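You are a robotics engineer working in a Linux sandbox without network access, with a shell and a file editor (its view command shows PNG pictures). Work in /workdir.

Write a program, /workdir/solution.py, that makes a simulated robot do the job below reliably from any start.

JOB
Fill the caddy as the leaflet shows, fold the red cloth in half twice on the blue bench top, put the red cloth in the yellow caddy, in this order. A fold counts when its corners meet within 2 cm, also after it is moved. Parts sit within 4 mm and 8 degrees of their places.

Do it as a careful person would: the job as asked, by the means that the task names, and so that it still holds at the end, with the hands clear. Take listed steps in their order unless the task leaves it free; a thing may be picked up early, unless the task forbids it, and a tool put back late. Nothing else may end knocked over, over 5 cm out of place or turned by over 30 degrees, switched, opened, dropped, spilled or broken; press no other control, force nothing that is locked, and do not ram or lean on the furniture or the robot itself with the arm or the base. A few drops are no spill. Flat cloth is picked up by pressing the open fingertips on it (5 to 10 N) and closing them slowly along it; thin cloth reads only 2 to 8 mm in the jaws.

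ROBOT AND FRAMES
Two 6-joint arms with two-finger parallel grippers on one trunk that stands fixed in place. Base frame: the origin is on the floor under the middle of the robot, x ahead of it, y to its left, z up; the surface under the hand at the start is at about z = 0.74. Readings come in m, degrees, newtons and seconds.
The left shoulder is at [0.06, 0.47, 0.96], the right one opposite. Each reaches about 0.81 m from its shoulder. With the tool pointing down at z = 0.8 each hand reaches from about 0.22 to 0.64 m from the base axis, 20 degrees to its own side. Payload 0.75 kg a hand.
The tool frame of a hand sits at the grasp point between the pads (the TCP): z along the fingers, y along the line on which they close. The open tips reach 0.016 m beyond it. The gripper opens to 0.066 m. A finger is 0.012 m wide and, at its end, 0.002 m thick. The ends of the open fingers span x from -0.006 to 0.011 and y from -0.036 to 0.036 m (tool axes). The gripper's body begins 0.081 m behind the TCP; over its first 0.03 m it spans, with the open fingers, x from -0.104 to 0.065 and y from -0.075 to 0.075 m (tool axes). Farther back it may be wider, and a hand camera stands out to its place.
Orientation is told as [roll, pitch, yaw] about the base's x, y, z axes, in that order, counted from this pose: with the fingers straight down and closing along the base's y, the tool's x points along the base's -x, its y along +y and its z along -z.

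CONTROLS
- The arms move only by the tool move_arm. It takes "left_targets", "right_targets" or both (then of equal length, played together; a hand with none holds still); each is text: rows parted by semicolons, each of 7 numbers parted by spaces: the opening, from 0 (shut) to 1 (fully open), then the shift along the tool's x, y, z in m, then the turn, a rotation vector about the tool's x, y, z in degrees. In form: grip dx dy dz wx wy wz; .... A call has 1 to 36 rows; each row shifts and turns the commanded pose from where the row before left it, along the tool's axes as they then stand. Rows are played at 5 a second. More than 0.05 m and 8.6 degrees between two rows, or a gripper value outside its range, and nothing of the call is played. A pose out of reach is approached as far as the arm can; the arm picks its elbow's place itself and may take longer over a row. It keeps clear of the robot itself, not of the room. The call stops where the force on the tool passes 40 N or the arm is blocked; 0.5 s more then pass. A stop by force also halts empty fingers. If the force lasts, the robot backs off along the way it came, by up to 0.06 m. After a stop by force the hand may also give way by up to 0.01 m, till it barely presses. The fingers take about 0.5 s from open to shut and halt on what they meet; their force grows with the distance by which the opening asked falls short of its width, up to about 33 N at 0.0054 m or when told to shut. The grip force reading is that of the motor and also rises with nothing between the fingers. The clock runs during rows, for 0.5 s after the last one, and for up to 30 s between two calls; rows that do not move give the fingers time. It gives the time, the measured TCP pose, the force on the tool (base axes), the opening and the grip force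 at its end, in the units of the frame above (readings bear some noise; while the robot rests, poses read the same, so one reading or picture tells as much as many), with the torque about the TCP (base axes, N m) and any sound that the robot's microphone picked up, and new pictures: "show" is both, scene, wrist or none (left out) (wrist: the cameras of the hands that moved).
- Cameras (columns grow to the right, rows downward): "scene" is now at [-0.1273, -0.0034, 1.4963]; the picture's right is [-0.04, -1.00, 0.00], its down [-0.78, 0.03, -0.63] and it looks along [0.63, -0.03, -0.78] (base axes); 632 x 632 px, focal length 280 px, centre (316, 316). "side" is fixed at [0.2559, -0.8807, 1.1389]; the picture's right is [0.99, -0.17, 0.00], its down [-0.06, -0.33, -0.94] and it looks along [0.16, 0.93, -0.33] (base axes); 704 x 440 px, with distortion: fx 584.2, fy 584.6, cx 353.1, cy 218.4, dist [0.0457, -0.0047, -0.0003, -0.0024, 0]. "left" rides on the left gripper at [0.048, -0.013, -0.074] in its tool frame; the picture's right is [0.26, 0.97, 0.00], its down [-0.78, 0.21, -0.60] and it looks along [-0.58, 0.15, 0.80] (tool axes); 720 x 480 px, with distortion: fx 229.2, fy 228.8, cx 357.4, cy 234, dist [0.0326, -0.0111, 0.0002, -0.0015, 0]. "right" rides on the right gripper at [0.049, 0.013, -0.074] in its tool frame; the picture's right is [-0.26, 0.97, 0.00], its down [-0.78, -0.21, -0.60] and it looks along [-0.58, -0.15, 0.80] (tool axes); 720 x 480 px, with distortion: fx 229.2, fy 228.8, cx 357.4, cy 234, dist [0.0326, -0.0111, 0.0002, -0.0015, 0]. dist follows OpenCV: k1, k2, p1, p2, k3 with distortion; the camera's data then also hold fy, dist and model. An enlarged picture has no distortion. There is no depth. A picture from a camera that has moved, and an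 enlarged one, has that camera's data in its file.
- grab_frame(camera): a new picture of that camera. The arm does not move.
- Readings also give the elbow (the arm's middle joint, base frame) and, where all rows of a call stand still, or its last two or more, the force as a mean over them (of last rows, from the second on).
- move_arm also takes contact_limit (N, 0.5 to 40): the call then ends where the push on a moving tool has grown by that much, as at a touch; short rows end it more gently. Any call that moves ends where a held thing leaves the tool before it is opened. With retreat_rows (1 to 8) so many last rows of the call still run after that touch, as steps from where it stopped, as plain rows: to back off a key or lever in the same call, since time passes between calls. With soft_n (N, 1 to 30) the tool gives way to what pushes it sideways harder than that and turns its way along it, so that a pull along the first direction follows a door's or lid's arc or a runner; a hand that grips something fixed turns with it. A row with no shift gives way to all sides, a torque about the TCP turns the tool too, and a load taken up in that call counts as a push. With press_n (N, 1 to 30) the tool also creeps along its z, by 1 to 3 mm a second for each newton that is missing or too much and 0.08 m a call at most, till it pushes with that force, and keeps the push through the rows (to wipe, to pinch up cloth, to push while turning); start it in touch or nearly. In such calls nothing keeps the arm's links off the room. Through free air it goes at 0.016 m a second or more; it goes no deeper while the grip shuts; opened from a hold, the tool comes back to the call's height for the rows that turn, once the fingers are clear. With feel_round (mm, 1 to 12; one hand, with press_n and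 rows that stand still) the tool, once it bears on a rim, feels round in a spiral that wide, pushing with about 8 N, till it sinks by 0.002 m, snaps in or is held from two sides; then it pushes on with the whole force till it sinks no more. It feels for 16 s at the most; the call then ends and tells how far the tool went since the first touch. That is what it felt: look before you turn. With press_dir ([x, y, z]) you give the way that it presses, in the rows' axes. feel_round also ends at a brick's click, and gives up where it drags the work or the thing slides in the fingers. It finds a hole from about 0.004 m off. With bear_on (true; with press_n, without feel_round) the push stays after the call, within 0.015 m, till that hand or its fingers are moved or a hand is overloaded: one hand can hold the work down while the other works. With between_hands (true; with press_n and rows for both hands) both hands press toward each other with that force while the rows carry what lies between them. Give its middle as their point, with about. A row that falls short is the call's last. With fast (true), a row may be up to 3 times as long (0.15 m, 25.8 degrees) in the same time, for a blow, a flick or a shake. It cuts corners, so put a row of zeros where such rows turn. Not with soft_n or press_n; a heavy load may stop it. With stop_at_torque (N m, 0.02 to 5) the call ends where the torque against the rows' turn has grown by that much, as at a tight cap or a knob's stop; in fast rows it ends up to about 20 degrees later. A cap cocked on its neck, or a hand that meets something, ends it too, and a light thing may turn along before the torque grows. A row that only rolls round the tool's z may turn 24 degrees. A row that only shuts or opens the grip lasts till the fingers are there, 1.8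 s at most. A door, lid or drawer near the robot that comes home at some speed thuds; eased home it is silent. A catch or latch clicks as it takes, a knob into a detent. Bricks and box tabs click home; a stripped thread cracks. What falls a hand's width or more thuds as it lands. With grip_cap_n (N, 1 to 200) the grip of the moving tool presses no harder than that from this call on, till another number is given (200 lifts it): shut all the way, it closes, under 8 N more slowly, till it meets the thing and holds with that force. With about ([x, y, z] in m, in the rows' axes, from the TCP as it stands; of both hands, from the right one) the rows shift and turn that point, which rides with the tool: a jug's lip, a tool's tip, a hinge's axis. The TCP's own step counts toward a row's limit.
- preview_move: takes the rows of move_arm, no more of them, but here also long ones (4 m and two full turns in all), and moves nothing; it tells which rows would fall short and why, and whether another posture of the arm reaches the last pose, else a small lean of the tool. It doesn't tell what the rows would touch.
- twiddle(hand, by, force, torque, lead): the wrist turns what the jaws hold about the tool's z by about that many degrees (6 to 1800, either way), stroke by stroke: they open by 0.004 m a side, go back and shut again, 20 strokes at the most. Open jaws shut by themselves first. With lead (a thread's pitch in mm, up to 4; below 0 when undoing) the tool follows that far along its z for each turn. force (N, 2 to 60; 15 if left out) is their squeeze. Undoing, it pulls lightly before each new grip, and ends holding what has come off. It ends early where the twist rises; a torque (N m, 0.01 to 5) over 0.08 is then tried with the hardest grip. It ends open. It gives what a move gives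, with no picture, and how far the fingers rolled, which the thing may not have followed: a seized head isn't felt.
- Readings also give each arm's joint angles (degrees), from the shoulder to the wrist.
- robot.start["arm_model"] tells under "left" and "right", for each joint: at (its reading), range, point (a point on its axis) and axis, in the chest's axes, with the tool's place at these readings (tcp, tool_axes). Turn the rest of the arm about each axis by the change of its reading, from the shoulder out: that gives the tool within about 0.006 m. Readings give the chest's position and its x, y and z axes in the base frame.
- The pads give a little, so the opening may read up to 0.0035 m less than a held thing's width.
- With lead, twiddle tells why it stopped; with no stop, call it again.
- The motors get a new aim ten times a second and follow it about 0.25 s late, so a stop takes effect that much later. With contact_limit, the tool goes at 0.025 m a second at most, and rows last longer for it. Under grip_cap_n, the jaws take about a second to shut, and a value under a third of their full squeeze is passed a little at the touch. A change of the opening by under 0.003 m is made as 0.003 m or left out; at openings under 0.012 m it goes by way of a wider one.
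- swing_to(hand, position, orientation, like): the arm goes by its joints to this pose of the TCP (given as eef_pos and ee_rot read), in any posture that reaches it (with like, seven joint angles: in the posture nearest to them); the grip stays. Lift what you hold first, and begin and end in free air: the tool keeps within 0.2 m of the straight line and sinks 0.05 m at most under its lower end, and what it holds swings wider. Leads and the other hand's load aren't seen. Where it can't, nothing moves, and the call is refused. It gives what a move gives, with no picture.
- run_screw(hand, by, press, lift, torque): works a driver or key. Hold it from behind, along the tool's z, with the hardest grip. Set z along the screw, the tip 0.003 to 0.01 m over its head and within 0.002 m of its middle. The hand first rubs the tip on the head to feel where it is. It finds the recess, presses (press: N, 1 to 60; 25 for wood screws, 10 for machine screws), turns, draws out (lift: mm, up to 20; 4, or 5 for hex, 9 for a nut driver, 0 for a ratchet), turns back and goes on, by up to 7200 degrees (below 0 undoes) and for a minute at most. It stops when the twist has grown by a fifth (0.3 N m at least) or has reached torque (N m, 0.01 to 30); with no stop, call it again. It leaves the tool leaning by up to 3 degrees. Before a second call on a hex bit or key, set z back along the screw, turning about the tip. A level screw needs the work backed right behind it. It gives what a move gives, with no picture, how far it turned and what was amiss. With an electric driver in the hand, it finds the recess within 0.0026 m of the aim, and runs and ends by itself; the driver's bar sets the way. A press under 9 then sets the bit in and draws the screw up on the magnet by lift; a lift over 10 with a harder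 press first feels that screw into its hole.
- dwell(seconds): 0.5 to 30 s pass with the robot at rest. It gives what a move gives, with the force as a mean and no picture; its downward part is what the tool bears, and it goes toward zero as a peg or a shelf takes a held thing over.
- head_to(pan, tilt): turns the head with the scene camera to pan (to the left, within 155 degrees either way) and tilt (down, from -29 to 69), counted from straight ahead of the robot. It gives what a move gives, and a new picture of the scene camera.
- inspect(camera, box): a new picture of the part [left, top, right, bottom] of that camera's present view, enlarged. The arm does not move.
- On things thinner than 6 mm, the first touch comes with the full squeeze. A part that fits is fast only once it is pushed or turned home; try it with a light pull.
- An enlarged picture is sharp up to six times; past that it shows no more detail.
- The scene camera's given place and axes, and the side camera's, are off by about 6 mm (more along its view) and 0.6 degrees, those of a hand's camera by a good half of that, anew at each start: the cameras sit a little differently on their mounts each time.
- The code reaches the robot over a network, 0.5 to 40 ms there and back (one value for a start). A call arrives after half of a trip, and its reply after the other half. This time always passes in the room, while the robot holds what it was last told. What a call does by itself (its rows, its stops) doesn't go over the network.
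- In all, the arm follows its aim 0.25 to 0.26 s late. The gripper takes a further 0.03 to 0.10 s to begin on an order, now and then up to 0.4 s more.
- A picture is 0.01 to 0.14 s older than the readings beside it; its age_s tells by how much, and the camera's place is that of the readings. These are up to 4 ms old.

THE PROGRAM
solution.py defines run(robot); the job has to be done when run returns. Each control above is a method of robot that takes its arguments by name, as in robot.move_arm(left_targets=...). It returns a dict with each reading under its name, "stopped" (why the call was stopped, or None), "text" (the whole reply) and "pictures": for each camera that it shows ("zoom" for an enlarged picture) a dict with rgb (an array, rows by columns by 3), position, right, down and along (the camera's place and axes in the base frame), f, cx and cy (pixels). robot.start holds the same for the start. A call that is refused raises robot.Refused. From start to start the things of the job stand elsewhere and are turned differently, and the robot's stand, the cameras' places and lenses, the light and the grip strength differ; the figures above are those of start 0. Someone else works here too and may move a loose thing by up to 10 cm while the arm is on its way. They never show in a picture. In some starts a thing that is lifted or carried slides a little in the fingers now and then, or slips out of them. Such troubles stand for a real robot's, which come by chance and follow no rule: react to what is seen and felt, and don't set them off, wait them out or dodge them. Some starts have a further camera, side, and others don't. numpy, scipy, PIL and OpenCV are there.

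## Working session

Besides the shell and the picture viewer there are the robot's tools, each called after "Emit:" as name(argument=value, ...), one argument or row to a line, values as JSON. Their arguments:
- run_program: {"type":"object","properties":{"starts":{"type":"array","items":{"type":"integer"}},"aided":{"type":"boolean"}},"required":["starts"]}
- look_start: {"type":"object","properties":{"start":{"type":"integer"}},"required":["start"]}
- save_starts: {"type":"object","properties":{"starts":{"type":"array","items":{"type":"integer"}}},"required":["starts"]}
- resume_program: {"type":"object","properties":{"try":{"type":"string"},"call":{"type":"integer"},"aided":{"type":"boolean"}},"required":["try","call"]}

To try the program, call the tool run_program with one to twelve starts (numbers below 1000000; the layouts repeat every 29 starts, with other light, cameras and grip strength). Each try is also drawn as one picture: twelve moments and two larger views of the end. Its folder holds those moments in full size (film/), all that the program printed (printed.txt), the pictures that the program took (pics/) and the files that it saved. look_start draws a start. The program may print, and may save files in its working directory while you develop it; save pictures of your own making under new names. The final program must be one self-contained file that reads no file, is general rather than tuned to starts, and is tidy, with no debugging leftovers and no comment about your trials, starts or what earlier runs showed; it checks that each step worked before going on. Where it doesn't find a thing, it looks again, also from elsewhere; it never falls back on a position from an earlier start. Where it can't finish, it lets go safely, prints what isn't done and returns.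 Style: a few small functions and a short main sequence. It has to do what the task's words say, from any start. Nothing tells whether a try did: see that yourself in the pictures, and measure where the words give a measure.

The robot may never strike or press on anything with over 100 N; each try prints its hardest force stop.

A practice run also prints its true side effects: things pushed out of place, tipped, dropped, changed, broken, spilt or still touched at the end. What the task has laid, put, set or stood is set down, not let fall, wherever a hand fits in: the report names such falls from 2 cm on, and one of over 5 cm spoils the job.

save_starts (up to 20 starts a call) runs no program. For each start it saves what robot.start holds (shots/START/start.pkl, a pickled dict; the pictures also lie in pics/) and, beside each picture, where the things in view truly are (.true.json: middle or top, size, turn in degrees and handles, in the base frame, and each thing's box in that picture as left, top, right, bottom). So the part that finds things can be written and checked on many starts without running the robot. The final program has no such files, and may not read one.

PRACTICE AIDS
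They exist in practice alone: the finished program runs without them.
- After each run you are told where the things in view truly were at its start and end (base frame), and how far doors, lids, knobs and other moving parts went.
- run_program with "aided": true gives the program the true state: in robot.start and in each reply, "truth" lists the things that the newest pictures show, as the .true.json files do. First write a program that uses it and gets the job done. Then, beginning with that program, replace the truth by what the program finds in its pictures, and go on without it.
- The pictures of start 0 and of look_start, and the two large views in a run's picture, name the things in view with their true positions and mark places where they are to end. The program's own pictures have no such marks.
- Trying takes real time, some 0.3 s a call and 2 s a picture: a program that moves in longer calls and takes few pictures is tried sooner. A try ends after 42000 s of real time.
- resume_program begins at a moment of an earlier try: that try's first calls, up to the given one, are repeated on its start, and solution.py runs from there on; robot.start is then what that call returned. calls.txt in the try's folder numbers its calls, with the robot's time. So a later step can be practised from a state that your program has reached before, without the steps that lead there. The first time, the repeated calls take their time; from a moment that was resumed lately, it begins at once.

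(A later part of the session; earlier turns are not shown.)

```bash
cd /workdir && grep -n -A110 'loc .*marker' runs/144_start290/log.txt | head -150 | cut -c1-200; tail -30 runs/144_start290/log.txt | cut -c1-200
```

```text
250:loc marker [0.598 0.036 0.744] (array([ 2.8,  2.6, -0.4]), -172, 0)
251-plan left [ 0.38 -0.04  0.74] [ 36. -40. 300.] 
252-take marker left 0.68 [-6.3 -0.8  0.5 -0.  -0.1  0. ]
253-shut l t 310.0 [0.594 0.033 0.86 ] [ 1.4 -1.1  0.3  0.2 -0.2  0.2] F [-15.4, 11.7, -0.5] gap 0.0146 23.1
254-held 1 0.76 0.78 [ 2.  -0.7  0.4 -0.3 -1.   0. ] [ 2.  -0.7  0.4 -0.4 -1.1  0. ] foot [68.3  0.1 92.3] cap [ 2.9 -0.  -1.1]
255-held 0 0.78 0.77 [-0.   0.   0.1 -0.  -0.1 -0. ] [-0.1  0.   0.1 -0.1 -0.1  0. ] foot [68.3  0.1 92.2] cap [ 3.  -0.1 -1.3]
256-  low [-0.5  0.9 30.8] 0.002 0.0 [-1.0, 0.3, 3.9]
257-  low [-0.5  1.3 28.8] 0.002 0.0 [-1.1, 1.9, 3.2]
258-  low [-1.1  0.8 25.8] 0.002 0.0 [-0.8, 2.5, 2.9]
259-  low [-0.6 -1.7 25.5] 0.002 1.4 [0.2, 0.3, 3.6]
260-  low [ 0.9 -1.7 24.2] 0.002 2.2 [2.2, -4.4, 4.2]
261-  low [ 1.6  0.4 21.6] 0.002 2.0 [-2.3, 3.6, 1.4]
262-  low [ 1.6  0.8 20.8] 0.002 3.2 [1.0, -0.5, 6.9]
263-  low [ 1.2  0.1 20.8] 0.002 4.9 [0.7, 1.0, 5.5]
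264-eased l t 325.9 [ 0.383 -0.042  0.855] [-0.1  0.1  0.   0.1  0.2  0.2] F [-4.4, 4.9, 2.0] gap 0.0146 22.7
265-stood marker (array([-4.4, -0.2, -0.5]), -152, 0)
266-opened l t 327.2 [ 0.383 -0.042  0.855] [ 0.2  0.2 -0.2 -0.1  0.2  0.3] F [-0.1, -2.0, 2.4] gap 0.0428 0.0
267-over 166 0.5
268-cand marker 0.003 0.93 [ 0.382 -0.037  0.745] [ 0.002 -0.     1.   ]
269:loc marker [ 0.382 -0.037  0.745] (array([-1.5,  3.1,  4. ]), -152, 0)
270-plan right [ 0.551 -0.332  0.745] [ 0. 50. 40.] 
271-take marker right 0.89 [ 1.6 -3.3 -2.5  0.1 -0.5  0. ]
272-shut r t 341.1 [ 0.382 -0.04   0.854] [-1.5 -0.9 -1.7  0.2  0.3  0.3] F [2.4, 2.2, 6.7] gap 0.0146 22.7
273-held 1 0.77 0.76 [ 1.2  0.5 -1.1 -0.  -0.9 -0. ] [ 1.2  0.5 -1.2 -0.  -0.9 -0. ] foot [ -1.3  -1.8 113.4] cap [-0.   0.3 -0.5]
274-hole 95 [ 0.5  0.6  1.1 -0.3  0.1 -0. ] [-0.2  0.7 -0.9]
275-held 0 0.76 0.74 [-0.1 -0.  -0.3 -0.1  0.1  0. ] [-0.1 -0.  -0.3 -0.1  0.1 -0. ] foot [ -1.2  -1.8 113.7] cap [-0.3  0.2 -0.2]
276-hole 84 [ 0.6  0.   0.8 -0.1 -0.   0.1] [-0.4 -0.3  0.1]
277-held 1 0.75 0.72 [-0.5 -0.4 -0.1 -0.2  0.3  0. ] [-0.4 -0.4 -0.4 -0.3  0.3 -0. ] foot [ -0.7  -1.7 113.6] cap [-0.1  0.2 -0.4]
278-hole 67 [ 0.1  0.7  0.6 -0.2 -0.1 -0. ] [-0.2 -0.1  0.2]
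279-  low [-0.3  0.2 38.8] 0.002 0.0 [4.2, 1.9, 5.0]
280-  low [-1.   0.2 35.9] 0.002 0.0 [4.5, 2.0, 4.2]
281-  low [-1.1 -0.3 33.8] 0.002 0.0 [-0.2, 0.0, 3.4]
282-  low [-1.1 -0.4 33.5] 0 0.0 [-0.7, -0.1, 3.2]
283-  low [-1.9 -0.6 31.4] 0 0.0 [-9.5, -2.9, 0.8]
284-  low [ 1.1  0.1 30.4] 0 0.0 [6.1, 2.8, 2.6]
285-  low [ 0.5 -0.4 30.3] 0 0.0 [4.5, 0.9, 2.2]
286-  low [-0.6 -0.5 29.4] 0 0.0 [5.9, 2.0, 2.1]
287-  low [-1.6  0.2 29. ] 0 0.0 [0.8, 0.3, 1.4]
288-  low [-1.6  0.2 29. ] 0 0.0 [-13.5, -4.9, -0.2]
289-  low [-0.  -0.3 29.3] 0 0.3 [-0.8, 0.0, 0.6]
290-  low [ 0.9 -0.  29.1] 0.002 2.1 [-0.6, 1.5, 3.1]
291-  low [ 1.6 -0.2 26.4] 0.002 1.2 [7.1, 2.4, 3.6]
292-  low [ 0.9 -0.6 24.3] 0.002 1.0 [7.1, 2.7, 3.2]
293-  low [-0.4 -0.5 23.3] 0.002 1.9 [-13.3, -5.9, -1.7]
294-  low [ 0.1  0.1 20.7] 0.005 4.1 [3.9, 0.7, 3.8]
295-  low [ 0.9  0.5 16.3] 0.005 4.2 [4.6, 0.7, 4.4]
296-  low [ 1.5  0.8 12.1] 0.005 4.6 [4.1, 0.9, 4.6]
297-left marker 12.1
298-TEXT 383.4 the right tool went since the first touch: [-0.0002, 0.003, -0.0029]
299-felt-in marker -1.6
300-opened r t 384.5 [ 0.548 -0.323  0.846] [ -3.8   5.1 -10.5  -0.1   1.3   0.3] F [-4.5, -2.1, 2.3] gap 0.0255 0.1
301-over 164 0.6
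302-seated marker 0.0 (array([ 13. , -17.5, -17.5]), 107, 22)
303-SAVE fill 394.8
304-C see 396.1 [192, 420, 1] rel [[50, -379, 1], [347, -349, 0], [297, 29, 0]] S 492 pairs 298 299 0.743 1.0 
305-  seen [[17, 2], [4, 0], [2, -2], [5, -2]] box-own [13, 1] [0, -1] size [296, 383] 6
306-C see 397.1 [192, 420, 1] rel [[50, -379, 1], [347, -349, 0], [297, 29, 0]] S 492 pairs 298 299 0.743 1.0 
307-  seen [[16, 1], [3, 0], [2, -2], [4, -2]] box-own [13, 1] [0, -1] size [297, 381] 6
308-sight left 99 151 [ 9.8 -0.9 -0.1 -0.1 -0.2 -0.4] True
309-sight right 107 151 [ 5.1 -0.7  0.7 -0.2  0.2  0. ] True
310-felt [-0. -1.] [-1, 0, -1] [9.7, -1.8, 15.4]
311-felt [-0. -1.] [0, 1, 2] [-5.2, -4.5, 15.8]
312-STOP 419.9 stopped in row 2 (right hand): the held thing left the tool; the commanded pose is now the [([0.3978, 0.0843, 0.7616], [7.7, 10.6, -0.2])]
313-Q | t6 22 [27, 18] =13 g20 | t20 4 [18, 22] =8 g20
314-drawn [23, 13]
315-L hang left [9, 25, -129] [24, 14, -121] right [5, 3, -134] [9, -7, -129] pairs 20 12 bend [0.52, 0.44]
316-L down left [123, 24, -10] [123, 13, -8] right [124, 2, -11] [126, -6, -10] pairs 11 8 bend [0.23, 0.4]
317-C see 442.4 [459, 396, 1] rel [[2, -383, 0], [4, -391, 1], [0, -11, 2]] S 391 pairs 11 8 0.759 0.54 
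318-  seen [[9, 4], [12, -1], [5, -1], [3, -1]] box-own [-137, -11] [-135, -12] size [139, 382] 1
319-SAVE fold1 443.2
320-C see 444.2 [459, 396, 1] rel [[2, -383, 0], [4, -391, 1], [0, -11, 2]] S 391 pairs 11 8 0.759 0.54 
321-  seen [[9, 4], [12, -1], [5, -1], [3, -1]] box-own [-137, -11] [-135, -12] size [139, 382] 1
322-brink 0.7135
323-felt [-0. -1.] [-1, 3, -3] [-0.1, 0.0, 8.9]
324-felt [-0. -1.] [2, 4, 0] [-5.4, -6.8, 9.3]
325-felt [-1. -0.] [-1, 1, 1] [6.6, 19.3, -8.6]
326-off l t 463.5 [0.397 0.737 0.754] [ 4.7  0.2 12.9  1.2 -1.6  0.1] F [-9.5, -12.4, 2.4] gap 0.0 26.1
327-C see 469.3 [459, 396, 1] rel [[2, -383, 0], [4, -391, 1], [0, -11, 2]] S 391 pairs 11 8 0.759 0.54 
328-  seen [[9, 4], [12, -1], [5, -1], [3, -1]] box-own [-137, -11] [-135, -12] size [139, 382] 1
329-edge [  17.8 -352.8    0.6] 0.391
330-F edge [[-9, 2, 1], [-9, -9, 3], [-10, -381, 1], [-8, -389, 2]] d [0, 382] S 391 0.0656
331-sight left 86 138 [  3.3   1.3 -11.4   0.   -0.1   0.1] True
332-felt [-0. -1.] [-3, 2, -3] [-0.6, 0.6, 6.7]
333-felt [-0. -1.] [4, 0, 0] [-1.0, 1.6, 3.8]
334-slid l t 485.4 [0.376 0.678 0.756] [-0.7 -5.1 -2.8 -0.2  0.  -0.4] F [-8.0, -9.4, 11.2] gap 0.0656 0.0
335-C see 490.7 [431, 739, -10] rel [[-9, -379, 11], [-7, -387, 12], [0, -8, 12]] S 387 pairs 14 8 0.759 0.53 
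336-  seen [[3, -2], [12, 4], [6, 2], [6, -8]] box-own [-141, -5] [-134, -4] size [148, 366] 0
337-edge [-9.9 -4.1 -1. ] 0.391
338-F edge [[-9, -4, -10], [-9, -12, 2], [-11, -383, 1], [-9, -391, 2]] d [1, 379] S 387 0.0656
339-align [-4, 1, 0]
340-align [4, 0, 0]
341-under l t 506.5 [0.381 0.711 0.748] [-0.4  0.4  0.7 -0.3  0.5 -0.2] F [-2.7, -3.5, -5.1] gap 0.066 0.2
342-shut l t 509.6 [0.384 0.73  0.765] [ 1.7  2.4  5.9  0.6 -0.4  0.3] F [-8.3, -12.2, 5.1] gap 0.0024 32.8
343-F shut [[-11, -2, 15], [-10, -9, 13], [-10, -380, 1], [-8, -389, 2]] d [-2, 379] S 387 0.0024
344-  tool [[-47, 16, -15], [-46, -276, 226], [-48, -284, 231], [-48, 12, -9]] 0.0024 32.8
345-apex 0.0024
346-switch [-4.5  0.6 -2.7  0.1  0.2  0.2]
347-offset [2, 2, 0]
348-drift [1, 2, 0] [3, 4, 0] 0.391
349-F mid [[-14, -347, 47], [-13, -343, 41], [-10, -380, 1], [-8, -389, 2]] d [-4, 39] S 62 0.0024
350-drift [1, 2, 0] [3, 4, 0] 0.391
351-drift [1, 2, 0] [3, 4, 0] 0.391
352-drift [1, 2, 0] [3, 4, 0] 0.391
353-drift [1, 2, 0] [3, 3, 0] 0.391
354-laid l t 519.0 [0.378 0.366 0.767] [-0.  -0.2 -0.4  0.2 -0.2  0.1] F [-8.7, 7.6, 4.8] gap 0.0024 33.1
355-F laid [[-9, -382, 16], [-9, -378, 8], [-10, -382, 1], [-9, -390, 3]] d [0, 6] S 15 0.0024
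356-F fold2 [[-11, -382, 8], [-9, -376, 5], [-12, -380, 1], [-11, -389, 3]] d [1, 6] S 13 0.0269
357-C see 526.5 [422, 361, 8] rel [[-1, 2, -7], [0, -7, -5], [2, 6, -3]] S 13 pairs 7 9 0.774 0.27 
358-  seen [[19, 21], [9, 6], [6, 2], [17, 2]] box-own [-120, 204] [-142, 0] size [147, 194] -7
359-SAVE fold 527.3
360-over 165 0.5
361-over 166 0.6
362-goal [ 0.385 -0.125] [np.int64(0), np.int64(0), np.int64(0)]
363-haul 0.64 25 [-0.037 -0.122  0.029] [0. 0.] [ 0.385 -0.125] 0
364-calib right 81 [-2.3 -0.5 -0.   0.5 -0.2 -0. ]
365-wall r t 537.9 [ 0.318 -0.177  0.766] [-1.4  0.4 -2.7  0.2  0.4 -0.2] F [-6.5, -7.9, 2.9] gap 0.0037 33.1
366-hauled r t 553.4 [ 0.35  -0.25   0.773] [ 2.8 -2.8  3.9 -0.6  0.2 -2.3] F [-8.6, -10.7, -0.4] gap 0.0065 33.0
367-led 11 r t 554.9 [ 0.345 -0.246  0.77 ] [-2.4  1.1  1.5  0.3  0.4 11.1] F [9.1, 4.8, -9.6] gap 0.0065 33.0
368-caddy [ 0.389 -0.126] -3.0 off plan [ 4. -1. -3.] seen [ 1.  2. -0.] [[-1, 0, 0, 0], [-1, 0, 0, 0], [-1, 0, 0, 0], [-1, -1, 0, 0], [-1, 1, 0, 0], [0, 0, 0, 0], [19, 12, -18, 24]]
369-fingers left 1.0 [ 0.8 -3.6  2.8 -0.1  0.1 -0.4]
370-calib left 171 [-2.9  2.7  0.6 -0.1  0.1 -0.8]
371-calib left 150 [ 0.7  1.8  0.1 -0.1 -0.1 -0.1]
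372-calib left 172 [-1.5  1.  -1.9 -0.1  0.1 -0.3]
373-calib left 166 [-2.2 -1.1  4.2  0.4 -0.2  0. ]
374-C see 578.9 [422, 361, 8] rel [[-1, 2, -7], [0, -7, -5], [2, 6, -3]] S 13 pairs 7 9 0.774 0.27 
375-  seen [[19, 20], [10, 6], [6, 1], [17, 1]] box-own [-120, 204] [-141, 0] size [148, 194] -7
376-sight left 45 102 [ 6.2 -0.6 -1.4 -0.  -0.2  0. ] True
377-felt [-0. -1.] [-1, 0, -1] [-0.9, 1.6, 6.4]
378-slid l t 591.0 [0.42  0.451 0.76 ] [ 0.1 -2.3 -1.3 -0.2  0.6  0.7] F [6.2, -1.0, 12.2] gap 0.0653 0.0
379-SAVE turned 595.6
over 181 0.9
C over 655.8 [401, -175, 253] rel [[4, 0, -9], [4, 7, -4], [2, -3, -6]] S 10 pairs 7 9 0.993 0.14 ('inF', [120, -140], [[199, -120], [139, -98], [55, -192], [184, -254]])
laid l t 660.8 [ 0.315 -0.06   0.776] [-1.1 -3.5  2.7 -1.1 -0.3 -0.3] F [6.1, -9.0, 6.1] gap 0.0041 33.1
C laid 660.8 [303, -62, 55] rel [[1, 5, -7], [2, 9, -1], [0, 1, -6]] S 10 pairs 6 7 0.808 0.22 ('inF', [15, -30], [[156, -145], [140, 2], [16, -25], [26, -161]])
C in 667.8 [283, -40, 11] rel [[2, -2, -5], [2, 6, -4], [4, -5, -1]] S 12 pairs 6 8 0.806 0.24 ('inF', [-5, -13], [[157, -148], [141, 2], [-5, -7], [26, -163]])
C see 669.0 [283, -40, 11] rel [[2, -2, -5], [2, 6, -4], [4, -5, -1]] S 12 pairs 6 8 0.806 0.24 
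  seen [[8, -4], [19, -13], [51, -16], [7, -4]] box-own [1, 0] [33, -178] size [164, 170] 12
C bay 669.0 [283, -40, 11] rel [[2, -2, -5], [2, 6, -4], [4, -5, -1]] S 12 pairs 6 8 0.806 0.24 ('inF', [-81, 79], [[80, -57], [64, 94], [-82, 85], [-50, -71]])
SAVE laid 669.9
over 180 1.0
goal [ 0.442 -0.215] [np.int64(0)]
haul 0.67 24 [-0.037 -0.122  0.029] [0. 0.] [ 0.442 -0.215] -90
calib right 90 [ 0.3  1.3 -0.7  0.4  0.  -0.3]
wall r t 681.9 [ 0.346 -0.245  0.766] [-0.5 -0.8 -2.5 -0.3 -0.2  0.1] F [6.1, 3.9, 11.1] gap 0.0037 32.7
hauled r t 696.8 [ 0.316 -0.175  0.773] [-3.1  2.6  4.   0.2  0.2  2. ] F [-7.0, -7.9, -1.5] gap 0.0058 32.7
led -9 r t 698.3 [ 0.322 -0.176  0.772] [ 2.9  1.2  3.4  0.1 -0.4 -8.2] F [-6.6, -5.7, -1.0] gap 0.0058 33.3
caddy [ 0.446 -0.211] -88.0 off plan [4. 4. 2.] seen [ 1. -0.  0.] [[-2, 0, 0, 0], [0, 1, 0, 0], [-2, 0, 0, 0], [-2, 2, 0, 0], [-1, 0, 0, 0], [-1, -1, 0, 0], [13, -20, -18, 24]]
SAVE put_away 708.5
seated purple 1.0 (array([-0.3,  0.3,  0.5]), -160, 0)
seated blue 1.0 (array([0.7, 0.5, 0.5]), 108, 0)
seated green 1.0 (array([-0.3, -0.2,  0.5]), 18, 0)
seated red 1.0 (array([-0.2,  1.1,  0.5]), -110, 0)
seated spirit 1.0 (array([ 0.7, -0.4,  0.5]), 99, 0)
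seated thermometer 0.5 (array([-0. , -0.8,  0.5]), 111, 0)
seated marker 0.0 (array([ 14.3, -19.7, -17.5]), 102, 24)
C see 718.9 [522, -98, 11] rel [[-2, -2, -5], [6, -1, -4], [-4, -4, -1]] S 11 pairs 6 8 0.802 0.24 
  seen [[11, -7], [38, -23], [9, -6], [10, -6]] box-own [-147, -40] [-104, -198] size [158, 154] 16
C bay 718.9 [522, -98, 11] rel [[-2, -2, -5], [6, -1, -4], [-4, -4, -1]] S 11 pairs 6 8 0.802 0.24 ('inF', [-81, 80], [[64, 96], [-81, 86], [-52, -70], [80, -60]])
SAVE check 719.7
The job is done.
```

```bash
cd /workdir && cat src/c_arm.py | grep -v '#DEV'; grep -n -A22 'def cap_cover' src/b_item.py
```

```text
# ---------------------------------------------------------------- the arms

JOINTS = [0, 1, 3, 4, 5, 6]
STRETCH = 0.588                     # the wrist's greatest working distance from the shoulder
STIFFNESS = np.array([43, 150, 130, 10, 37, 10])   # of the joints, N m per radian
WRIST = 0.2                         # from the wrist to the TCP


class Arm:
    """One arm. It learns how the true hand differs from the readings and makes up for friction."""

    def __init__(self, cell, side):
        self.cell, self.side = cell, side
        model, chest = cell.reply["arm_model"][side], np.array(cell.reply["chest position"])
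        self.pivots = np.array(model["point"])[JOINTS] + chest
        self.axes = unit(np.array(model["axis"])[JOINTS])
        self.zero = rad(model["at"])[JOINTS]
        self.limits = rad(model["range"])[JOINTS]
        self.rest = frame(Rotation.from_matrix(np.transpose(model["tool_axes"])).as_matrix(), model["tcp"] + chest)
        self.shoulder = self.pivots[1]
        self.aim = self.read()
        self.mount = inv(self.aim) @ cell.lenses[side].told
        # Errors: six joint offsets, the camera's mount, and the arm's place in the scene camera's frame.
        self.errors = np.zeros(16)
        self.doubt = np.diag(np.square([0.01, 0.012, 0.02, 0.04, 0.03, 0.04, *MOUNT_SPREAD, 0.011, 0.011, 0.002, 0.01]))
        self.leaning = np.zeros(6)  # the way each joint moved last
        self.stopped = False
        self.grip = 1.0
        self.held = None            # the pose of a held part in the tool's frame

    def reading(self, name):
        return self.cell.reply[f"{self.side}_{name}"]

    def read(self):
        axes = Rotation.from_euler("xyz", self.reading("ee_rot"), degrees=True).as_matrix()
        return frame(axes @ DOWN, self.reading("eef_pos"))

    def chain(self, angles):
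        """The tool's pose at these joint angles, and its Jacobian."""
        pose, pivots, axes = np.eye(4), [], []
        for pivot, axis, spin in zip(self.pivots, self.axes, turn(self.axes * (angles - self.zero)[:, None])):
            pivots.append(apply(pose, pivot))
            axes.append(pose[:3, :3] @ axis)
            pose = pose @ frame(spin, pivot - spin @ pivot)
        pose = pose @ self.rest
        return pose, np.c_[np.cross(axes, pose[:3, 3] - pivots), axes].T

    def solve(self, goal, angles):
        """Joint angles near the given ones that reach the goal, or come within a centimetre of it."""
        for damping in np.repeat([1e-6, 1e-3], 30):
            pose, jacobian = self.chain(angles)
            miss = gap(pose, goal)
            if norm(miss) < 2e-5:
                return angles
            step = np.linalg.solve(jacobian.T @ jacobian + damping * np.eye(6), jacobian.T @ miss)
            angles = angles + step * min(1, 0.3 / norm(step))
        if norm(miss) > 0.01:
            raise Trouble(f"the {self.side} hand can't reach {goal[:3, 3].round(2)}")
        return angles

    def angles(self):
        return self.solve(self.read(), rad(self.reading("joint angles"))[JOINTS])

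    def stand(self, errors):
        return frame(turn(UP * errors[15]), errors[12:15] + self.shoulder) @ frame(origin=-self.shoulder)

    def hand(self, angles=None, errors=None):
        """The true pose of the tool."""
        errors = self.errors if errors is None else errors
        return self.stand(errors) @ self.chain((self.angles() if angles is None else angles) + errors[:6])[0]

    def tip(self):
        return (self.hand() @ TIP)[:3, 3]

    def eye(self, angles=None, errors=None):
        """The true pose of the hand's camera."""
        return self.hand(angles, errors) @ self.mount @ nudge((self.errors if errors is None else errors)[6:12])

    def motors(self, goal, near):
        """The joint readings at which the tool truly is at the goal."""
        return self.solve(inv(self.stand(self.errors)) @ goal, near + self.errors[:6]) - self.errors[:6]

    def learn(self, mismatch, noise):
        """Update the errors so that a measurement's mismatch shrinks (a Kalman step)."""
        miss, slope = slopes(mismatch, self.errors)
        gain = self.doubt @ slope.T @ inv(slope @ self.doubt @ slope.T + noise)
        self.errors = self.errors - gain @ miss
        self.doubt = self.doubt - gain @ slope @ self.doubt + np.diag([1e-6] * 6 + [0] * 10)

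    def learn_eye(self, eye, information):
        angles = self.angles()
        self.learn(lambda errors: twist(inv(eye) @ self.eye(angles, errors)),
                   inv(information + np.eye(6)) + np.diag(np.repeat([0.0008, 0.0025], 3) ** 2))

    def lag(self, angles, leaning):
        """How far the joints rest from their aims, by weight and by friction."""
        lever = norm(self.chain(angles)[0][:2, 3] - self.shoulder[:2]) - 0.05 * abs(np.sin(angles[[1, 2, 4]].sum()))
        sag = np.array([0, 2.8 * lever, 0.35, 0, 0, 0])
        return rad(sag - leaning * np.array([0.13, 0.15 + 1.8 * lever, 0.55, 0.2, 0.3, 0.25]))

    def bearing(self, point):
        return heading(point - self.shoulder)

    def stretch(self, pose):
        return norm(pose[:3, 3] - WRIST * pose[:3, 2] - self.shoulder)

    def reaches(self, pose):
        return self.stretch(pose) <= STRETCH

    def bend(self, pose):
        """The sine of the angle by which the tool points below the forearm; near 0 the wrist would spin."""
        wrist = pose[:3, 3] - WRIST * pose[:3, 2] - self.shoulder
        slope = np.arcsin(wrist[2] / norm(wrist)) - np.arccos(min(norm(wrist) / 0.6, 1))
        return unit(wrist[:2]) @ pose[:2, 2] * np.sin(slope) - pose[2, 2] * np.cos(slope)

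    def least_tilt(self, point):
        """The least lean from straight down with which the tool reaches a point (inf: it can't)."""
        return next((tilt for tilt in rad(np.arange(0, 71, 2))
                     if self.reaches(tool_pose(point, self.bearing(point), tilt))), np.inf)

    def raised(self, pose, height):
        """A pose lifted by some height, and drawn toward the shoulder as far as the arm needs."""
        pose = shifted(pose, UP * height)
        while not self.reaches(pose):
            pose = shifted(pose, -0.005 * along(self.bearing(pose[:3, 3])))
        return pose

    def eased(self, pose):
        """A pose leaned about its fingertips as far as the arm needs to reach it."""
        axis = unit(np.cross(pose[:3, 2], pose[:3, 3] - self.shoulder))
        for angle in rad(np.arange(70)):
            if self.reaches(leaned(pose, axis * angle)):
                return leaned(pose, axis * angle)
        raise Trouble(f"the {self.side} hand can't reach {pose[:3, 3].round(2)}")

    def aims(self, path):
        """The poses to command so that the tool truly follows a path."""
        angles = self.angles()
        bias = 0 if self.stopped else angles - self.solve(self.aim, angles) - self.lag(angles, self.leaning)
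        aims = []
        for pose in path:
            ahead = self.motors(pose, angles)
            self.leaning = np.where(np.abs(ahead - angles) > rad(0.04), np.sign(ahead - angles), self.leaning)
            angles = ahead
            aims.append(self.chain(angles - self.lag(angles, self.leaning) - bias)[0])
        return aims

    def move(self, *goals, **options):
        return self.cell.move({self: goals}, **options)

    def settle(self, goal, within=0.002, tries=4):
        for _ in range(tries):
            if norm(gap(self.hand(), goal) * np.repeat([1, 0.1], 3)) < within:
                break
            self.move(goal)

    def jaws(self, *openings, **options):
        """Work the fingers, one row for each opening, while the tool stays."""
        return self.cell.play({self: [(self.aim, opening) for opening in openings]}, **options)

    def loaded(self, aim, force):
        """The aim with which the soft joints push by a further force."""
        angles = self.solve(aim, self.angles())
        return self.chain(angles + force @ self.chain(angles)[1][:3] / STIFFNESS)[0]

    def press(self, pose, newtons, way=-UP):
        """Bear on the bench with the fingertips of a pose, learning where it is. Gives the aim without the push."""
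        for _ in range(5):
            self.settle(shifted(pose, -way * 0.012), 0.003)
            self.move(pose, step=0.004)
            light = self.aim
            self.cell.play({self: [(self.loaded(light, way * newtons * share), self.grip) for share in (0.4, 0.7, 1, 1)]})
            angles, miss = self.angles(), (self.hand() - pose) @ TIP
            self.learn(lambda errors: way @ ((self.hand(angles, errors) - pose) @ TIP)[:3, 3:], [[0.001 ** 2]])
            if abs(way @ miss[:3, 3]) < 0.0025:
                return light
            self.cell.play({self: [(light, self.grip)]})
        raise Trouble(f"the {self.side} hand doesn't find the bench")

    def creep(self, point, shift):
        """Shift a point of the tool by a few millimetres, without reversing the shoulder or elbow.
        Gives the shift that is due."""
        angles = self.angles()
        pose, jacobian = self.chain(angles + self.errors[:6])
        lever = jacobian[:3] + np.cross(jacobian[3:].T, pose[:3, :3] @ point).T
        step = np.linalg.solve(jacobian, [0, 0, shift[2], 0, 0, 0])
        onward = np.where(np.isin(range(6), (1, 2)) & (step * self.leaning < 0), 0, step)
        if 0.4 * shift[2] ** 2 < lever[2] @ onward * shift[2] < 2 * shift[2] ** 2:
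            step = onward
        sideways = lever[:2, [0, 4]]
        step[[0, 4]] += np.linalg.solve(sideways.T @ sideways + 0.005 * np.eye(2), sideways.T @ (shift - lever @ step)[:2])
        before, self.leaning = self.leaning, np.where(np.abs(step) > rad(0.03), np.sign(step), self.leaning)
        slack = 0.8 * (self.lag(angles, before) - self.lag(angles, self.leaning))
        self.cell.play({self: [(self.chain(self.solve(self.aim, angles) + step + slack)[0], self.grip)]})
        return lever @ step

    def posture(self, goal):
        """The joint readings for a pose, with the elbow up and all joints within their ranges."""
        side = 1 if self.side == "left" else -1
        bearing = self.bearing(goal[:3, 3])
        spin = (bearing - heading(goal[:3, 1]) + 1.5 * np.pi) % (2 * np.pi) - np.pi
        angles = self.motors(goal, np.array([-side * bearing, 0.4, 1.3, 0, 1.2, -side * spin]))
        if np.any(np.abs(angles - self.limits.mean(1)) > np.diff(self.limits)[:, 0] / 2 - rad(4)):
            raise Trouble(f"the {self.side} arm has no posture for {goal[:3, 3].round(2)}")
        return angles

    def manages(self, pose):
        """Whether the arm holds a pose with ease, its wrist well bent."""
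        try:
            return 0.2 < self.stretch(pose) <= STRETCH and self.posture(pose)[4] > rad(18)
        except Trouble:
            return False

    def swing(self, goal):
        """Go through free air to a pose, by the joints; this also tells the arm's aim anew."""
        angles = self.posture(goal)
        self.leaning = np.sign(angles - self.angles())
        aim = self.chain(angles - self.lag(angles, self.leaning))[0]
        euler = Rotation.from_matrix(aim[:3, :3] @ DOWN).as_euler("xyz", degrees=True)
        try:
            self.cell.call("swing_to", hand=self.side, position=aim[:3, 3].tolist(), orientation=euler.tolist(),
                           like=np.insert(np.degrees(angles), 2, 0).tolist())
            self.aim, self.stopped = aim, False
        except self.cell.robot.Refused:
            self.carry(goal)

    def carry(self, goal):
        """Go gently to a pose by the joints, never below the lower end."""
        start, end = self.angles(), self.posture(goal)
        count = int(np.abs(end - start).max() / rad(5)) + 2
        path = [self.hand(angles) for angles in np.linspace(start, end, count)]
        low = min(path[0][2, 3], goal[2, 3])
        self.move(*(shifted(pose, UP * max(0, low - pose[2, 3])) for pose in path[1:]))

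    def park(self):
        side = 1 if self.side == "left" else -1
        aside = tool_pose((0.27, 0.62 * side, 1.08), rad(35 * side))
        if norm(gap(self.hand(), aside)[:3]) > 0.05:
            self.swing(aside)

    def look(self, points=None):
        """A picture of the hand's camera, enlarged on the points if any are given."""
        view = self.cell.picture(self.side, self.eye(), points)
        view.pose = self.eye()
        return view

    def sight_fingers(self):
        """Learn how the camera sits, from the open fingers in its picture. Tells whether they were seen clearly."""
        x, information, met = fit_fingers(self.look(), self.mount)
        if met.mean() > 0.7:
            self.learn(lambda errors: errors[6:12] - x, inv(information + np.eye(6)) + np.diag(np.square(MOUNT_SPREAD / 6)))
        return met.mean() > 0.7

    def sight(self, fit, least, within, points=None):
        """Measure the camera's pose on the caddy; learn from it if enough edges are met and the pose is near enough."""
        view = self.look(points)
        eye, information, met = fit(view, self.cell.caddy)
        if met.sum() >= least and norm(gap(view.pose, eye)[:3]) < within:
            self.learn_eye(eye, information)


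def short_rows(rows):
    """Each arm's list of (pose, opening), with long steps cut into those that a call allows."""
    short, aims = {arm: [] for arm in rows}, [arm.aim for arm in rows]
    for row in zip(*rows.values()):
        steps = [gap(aim, pose) for aim, (pose, _) in zip(aims, row)]
        parts = 1 + int(max(max(norm(step[:3]) / 0.049, norm(step[3:]) / rad(8.4)) for step in steps))
        for arm, aim, (pose, opening) in zip(rows, aims, row):
            short[arm] += [(blend(aim, pose, (i + 1) / parts), opening) for i in range(parts)]
        aims = [pose for pose, _ in row]
    return short


def row_text(aim, rows):
    steps = [twist(inv(a) @ b) * np.repeat([1, 180 / np.pi], 3) for a, b in itertools.pairwise([aim, *(pose for pose, _ in rows)])]
    return ";".join(" ".join(f"{value:.5f}" for value in [opening, *step]) for step, (_, opening) in zip(steps, rows))


class Cell:
    """The robot and what it knows of the bench."""

    def __init__(self, robot):
        self.robot, self.reply = robot, robot.start
        self.lenses = {name: View(picture) for name, picture in robot.start["pictures"].items()}
        self.left, self.right = self.arms = [Arm(self, side) for side in ("left", "right")]
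        self.scene_error = np.eye(4)
        self.caddy = None           # its pose

    def call(self, control, **arguments):
        reply = getattr(self.robot, control)(**arguments)
        if "left_eef_pos" in reply:
            self.reply = reply
        return reply

    def picture(self, camera, pose, points):
        if points is None:
            return View(self.call("grab_frame", camera=camera)["pictures"][camera])
        self.lenses[camera].pose = pose
        return View(self.call("inspect", camera=camera, box=self.lenses[camera].box(points))["pictures"]["zoom"])

    def scene(self, points=None):
        """A picture of the scene camera, enlarged on the points if any are given."""
        view = self.picture("scene", self.scene_error @ self.lenses["scene"].told, points)
        view.pose = self.scene_error @ view.told
        return view

    def clear(self):
        """Take the empty hands out of the scene camera's view."""
        for arm in self.arms:
            if arm.grip > 0:
                arm.park()

    def turn_head(self, pan):
        """Turn the scene camera, which keeps the error of its mount. Gives its picture."""
        before, view = self.lenses["scene"].told, View(self.call("head_to", pan=pan, tilt=50)["pictures"]["scene"])
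        self.scene_error = view.told @ inv(before) @ self.scene_error @ before @ inv(view.told)
        self.lenses["scene"], view.pose = view, self.scene_error @ view.told
        return view

    def play(self, rows, **options):
        """Command each arm's list of (pose, opening). Cloth that gathers in the fingers can end a call
        as if it had left them; then the rest is played anew."""
        for _ in range(20):
            rows = short_rows(rows)
            count = min(36, *map(len, rows.values()))
            reply = self.call("move_arm", **options,
                              **{f"{arm.side}_targets": row_text(arm.aim, rows[arm][:count]) for arm in rows})
            stop = reply["stopped"]
            if any(float(miss) > 0.005 for miss in re.findall(r"short by ([\d.]+) m", reply["text"])):
                stop = "a hand has fallen short of its aim"
            for arm in rows:
                aim, arm.grip = rows[arm][count - 1]
                arm.aim, arm.stopped = arm.read() if stop else aim, bool(stop)
            if stop and ("left the tool" not in stop or any(arm.held is not None for arm in rows)):
                raise Trouble(stop)
            done = min(int(re.search(r"\d+", stop)[0]), count) - 1 if stop else count
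            rows = {arm: todo[done:] for arm, todo in rows.items()}
            if not all(rows.values()):
                return
        raise Trouble("the cloth keeps slipping")

    def move(self, goals, step=0.035, **options):
        """Take arms together along straight lines through their lists of true poses."""
        paths, starts = {arm: [] for arm in goals}, [arm.hand() for arm in goals]
        for ends in zip(*goals.values()):
            steps = [gap(a, b) for a, b in zip(starts, ends)]
            parts = 1 + int(max(max(norm(s[:3]) / step, norm(s[3:]) / rad(7)) for s in steps))
            for arm, a, b in zip(goals, starts, ends):
                paths[arm] += [blend(a, b, (i + 1) / parts) for i in range(parts)]
            starts = ends
        return self.play({arm: [(aim, arm.grip) for aim in arm.aims(path)] for arm, path in paths.items()}, **options)


def caddy_corners(caddy, margin=0.0):
    return apply(caddy, list(itertools.product((-0.13 - margin, 0.13 + margin), (-0.124 - margin, 0.124 + margin), (0, RIM))))


def survey(cell):
    """Find the caddy. The first time, the scene camera is levelled on it."""
    cell.clear()
    for pan in (0, -20, 20):
        with contextlib.suppress(Trouble):
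            view = cell.scene(caddy_corners(spot_caddy(cell.turn_head(pan)), 0.05))
            seen = find_caddy(view)
            if cell.caddy is None:
                cell.caddy = on_bench(seen[:3, 3], heading(seen[:, 0]))
                cell.scene_error = cell.caddy @ inv(seen) @ cell.scene_error
            else:
                cell.caddy = on_bench(view.on_plane(view.pixel(seen[:3, 3]), BENCH), heading(seen[:, 0]))
            return
    raise Trouble("the caddy isn't seen")


def calibrate(arm):
    """Look at the fingers, and at the caddy from several postures, to learn the arm's errors."""
    middle, mount_known = arm.cell.caddy[:3, 3], False
    bearing, distance = arm.bearing(middle), min(norm((middle - arm.shoulder)[:2]), 0.68)
    arm.jaws(1)
    for height, back, swerve, spin, margin in ((0.28, 0.1, 0, 0, 0.08), (0.2, 0.06, 0.12, -50, 0.05),
                                               (0.2, 0.06, -0.12, 50, 0.04), (0.24, 0.2, 0, 0, 0.04)):
        point = on_bench(arm.shoulder + along(bearing + swerve) * (distance - back))[:3, 3] + UP * height
        tilt = max(min(np.arctan2(norm((middle - point)[:2]), height) - rad(25), rad(36)), arm.least_tilt(point))
        arm.swing(arm.eased(tool_pose(point, heading(middle - point), tilt) @ frame(turn(UP * rad(spin)))))
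        mount_known = mount_known or arm.sight_fingers()
        arm.sight(search_caddy, 140, 0.06, caddy_corners(arm.cell.caddy, margin))
69:def cap_cover(view, part, pose):
70-    """The share of a part's cap that shows in its colour."""
71-    return coverage(view, colours(view) == part.cap, pose[None, :3, 3], pose[:3, 2],
72-                    np.linspace(part.cap_foot + 0.003, part.height, 5), np.linspace(-0.6, 0.6, 5) * part.cap_radius)[0]
73-
74-
75-def plausible(view, part, pose):
76-    """Whether the cap has its colour there, and a fallen part has bench, caddy or cloth on both sides."""
77-    ground = (colours(view) == "bench") | (yellowness(view.rgb) > 0.17) | (redness(view.rgb) > 0.2)
78-    beside = coverage(view, ground, pose[None, :3, 3], pose[:3, 2], np.linspace(-0.015, part.height + 0.015, 9),
79-                      np.array([-1, 1]) * (part.radius + 0.015))
80-    return cap_cover(view, part, pose) > 0.22 and (pose[2, 2] > 0.5 or beside[0] > 0.5)
81-
82-
83-def settled(view, part, pose):
84-    """A part's seen pose, made upright; or else made level and slid along the line of sight onto the bench."""
85-    axes, cap, eye = UPRIGHT[0], apply(pose, UP * part.grip), view.pose[:3, 3]
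86-    if pose[2, 2] < 0.5:
87-        axes = turn(UP * heading(pose[:, 2])) @ LYING[0]
88-        cap = eye + (cap - eye) * (BENCH + 0.002 + part.radius - eye[2]) / (cap - eye)[2]
89-    return frame(axes, cap) @ frame(origin=-UP * part.grip)
90-
91-
```

```bash
cd /workdir && sed -n '/^def fit_part/,/^def plausible/p' src/b_item.py | head -120; grep -n -A14 'def keep' src/x_dev*.py; ls runs/144_start281 | head -80 | tr '\n' ' '
```

```text
def fit_part(view, part, pose, spread):
    """A part's pose (origin at its foot) fitted to a picture, and the share of its edges there that were met.

    The spread bounds the shift of its top and its lean from the given pose.
    """
    edges = part_edges(part, apply(inv(pose), view.pose[:3, 3])) - UP * part.height
    smooth, blurred = (cv2.GaussianBlur(view.rgb, (0, 0), sigma) for sigma in (1, 2.5))
    steps = np.random.default_rng(0).uniform(-1, 1, (3000, 6)) * np.r_[spread, 0]
    tops = pose @ frame(origin=UP * part.height) @ np.array([nudge(step) for step in steps])
    middle, normal = middles(view.pixel(apply_each(tops, edges[:, ::2])))
    scores = np.nansum(np.minimum(contrast(sample(blurred, middle + 2 * normal), sample(blurred, middle - 2 * normal)), 6), 1)

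    def strength(pixels):
        rows = sample(smooth, pixels)
        return np.log2(1 + contrast(rows[:, :-4], rows[:, 4:]))

    fits = []
    for top in tops[np.argsort(-scores)[:6]]:
        x, _, met = fit_edges(lambda x: view.pixel(apply(top @ nudge(np.r_[x, 0]), edges)), strength,
                              np.array(spread) / 2, (10, 6, 4, 3, 3))
        top = top @ nudge(np.r_[x, 0])
        shown = np.isfinite(sample(smooth[..., 0], view.pixel(apply(top, edges)))).mean()
        fits.append((top @ frame(origin=-UP * part.height), met.mean() / max(shown, 0.6)))
    return max(fits, key=lambda fit: fit[1])


def fit_foot(view, part, pose):
    """A shiny part mirrors what is under it, so its foot shows well only against a dark hole.
    Gives the pose, leaned about the grip, whose foot lies on such an edge, and how clear that is."""
    facing = heading(apply(inv(pose), view.pose[:3, 3]))
    arc = [along(facing + angle) * part.radius + UP * 0.001 for angle in np.linspace(-0.7, 0.7, 15)]
    poses = np.array([pose @ frame(turn(along(facing - np.pi / 2) * lean), UP * part.grip) @ frame(origin=-UP * part.grip)
                      for lean in np.arange(-0.076, 0.066, 0.002)])
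    red = np.log(sample(view.rgb[..., 0] + 10, view.pixel(apply_each(poses, np.array([arc]))[0])))
    drops = np.nan_to_num(np.percentile(red[:-4] - red[4:], 20, axis=1))
    return poses[2 + drops.argmax()], drops.max()


def fit_near(view, part, pose):
    """The same for a part near a pose; where its edges are faint, the search starts from its colours."""
    fits = [fit_part(view, part, pose, (0.015, 0.015, 0.009, 0.02, 0.02))]
    if fits[0][1] < 0.55:
        fits += [fit_part(view, part, pose, spread)
                 for spread in ((0.027, 0.027, 0.012, 0.03, 0.03), (0.012, 0.012, 0.009, 0.13, 0.13))]
        seeded = [fit_part(view, part, guess, (0.004, 0.004, 0.008, 0.02, 0.02))
                  for guess in find_part(view, part, UPRIGHT if pose[2, 2] > 0.5 else LYING)]
        fits += [fit for fit in seeded if norm((fit[0] - pose)[:2, 3]) < 0.03]
    return max(fits, key=lambda fit: fit[1])


src/x_dev.py:41:def keep(tag,v,arm,part,**more):
src/x_dev.py-42-    D.append(dict(tag=tag,k=part.name,rgb=cv2.imencode('.png',v.rgb.astype(np.uint8))[1],pose=v.pose,focal=v.focal,centre=v.centre,dist=v.dist,hand=arm.hand(),truth=dict(TRUTH.get(N[part.name],{})),caddy=arm.cell.caddy,**more))
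src/x_dev.py-43-    pickle.dump(D[-1],open('d.pkl','ab'))
src/x_dev.py-44-def err(cell,part,pose):
src/x_dev.py-45-    t=TRUTH.get(N[part.name])
src/x_dev.py-46-    if not t: return ''
src/x_dev.py-47-    return ((apply(pose,UP*part.height/2)-apply(cell.G,t['centre']))*1e3).round(1),round((np.degrees(heading(pose[:,0])-heading(cell.G[:,0]))-t['yaw']+90+180)%360-180),t['tilt']
src/x_dev.py-48-def again(robot):
src/x_dev.py-49-    """pop the next queued experiment and rebuild the cell of its try"""
src/x_dev.py-50-    import os,types
src/x_dev.py-51-    jobs=eval(open('/workdir/queue.txt').read())
src/x_dev.py-52-    here=np.array(robot.start['left_joint angles']); t=robot.start['time_s']
src/x_dev.py-53-    for i,(name,kw) in enumerate(jobs):
src/x_dev.py-54-        if not any(abs(float(l.split()[1])-t)<.11 and 'swing_to' in l for l in open(f'/workdir/runs/{name}/calls.txt') if l[0].isdigit()): continue
src/x_dev.py-55-        try: os.close(os.open(f'/workdir/q/{i}',os.O_CREAT|os.O_EXCL)); break
calls.txt d.pkl film film.png log.txt pics printed.txt solution.py 
```

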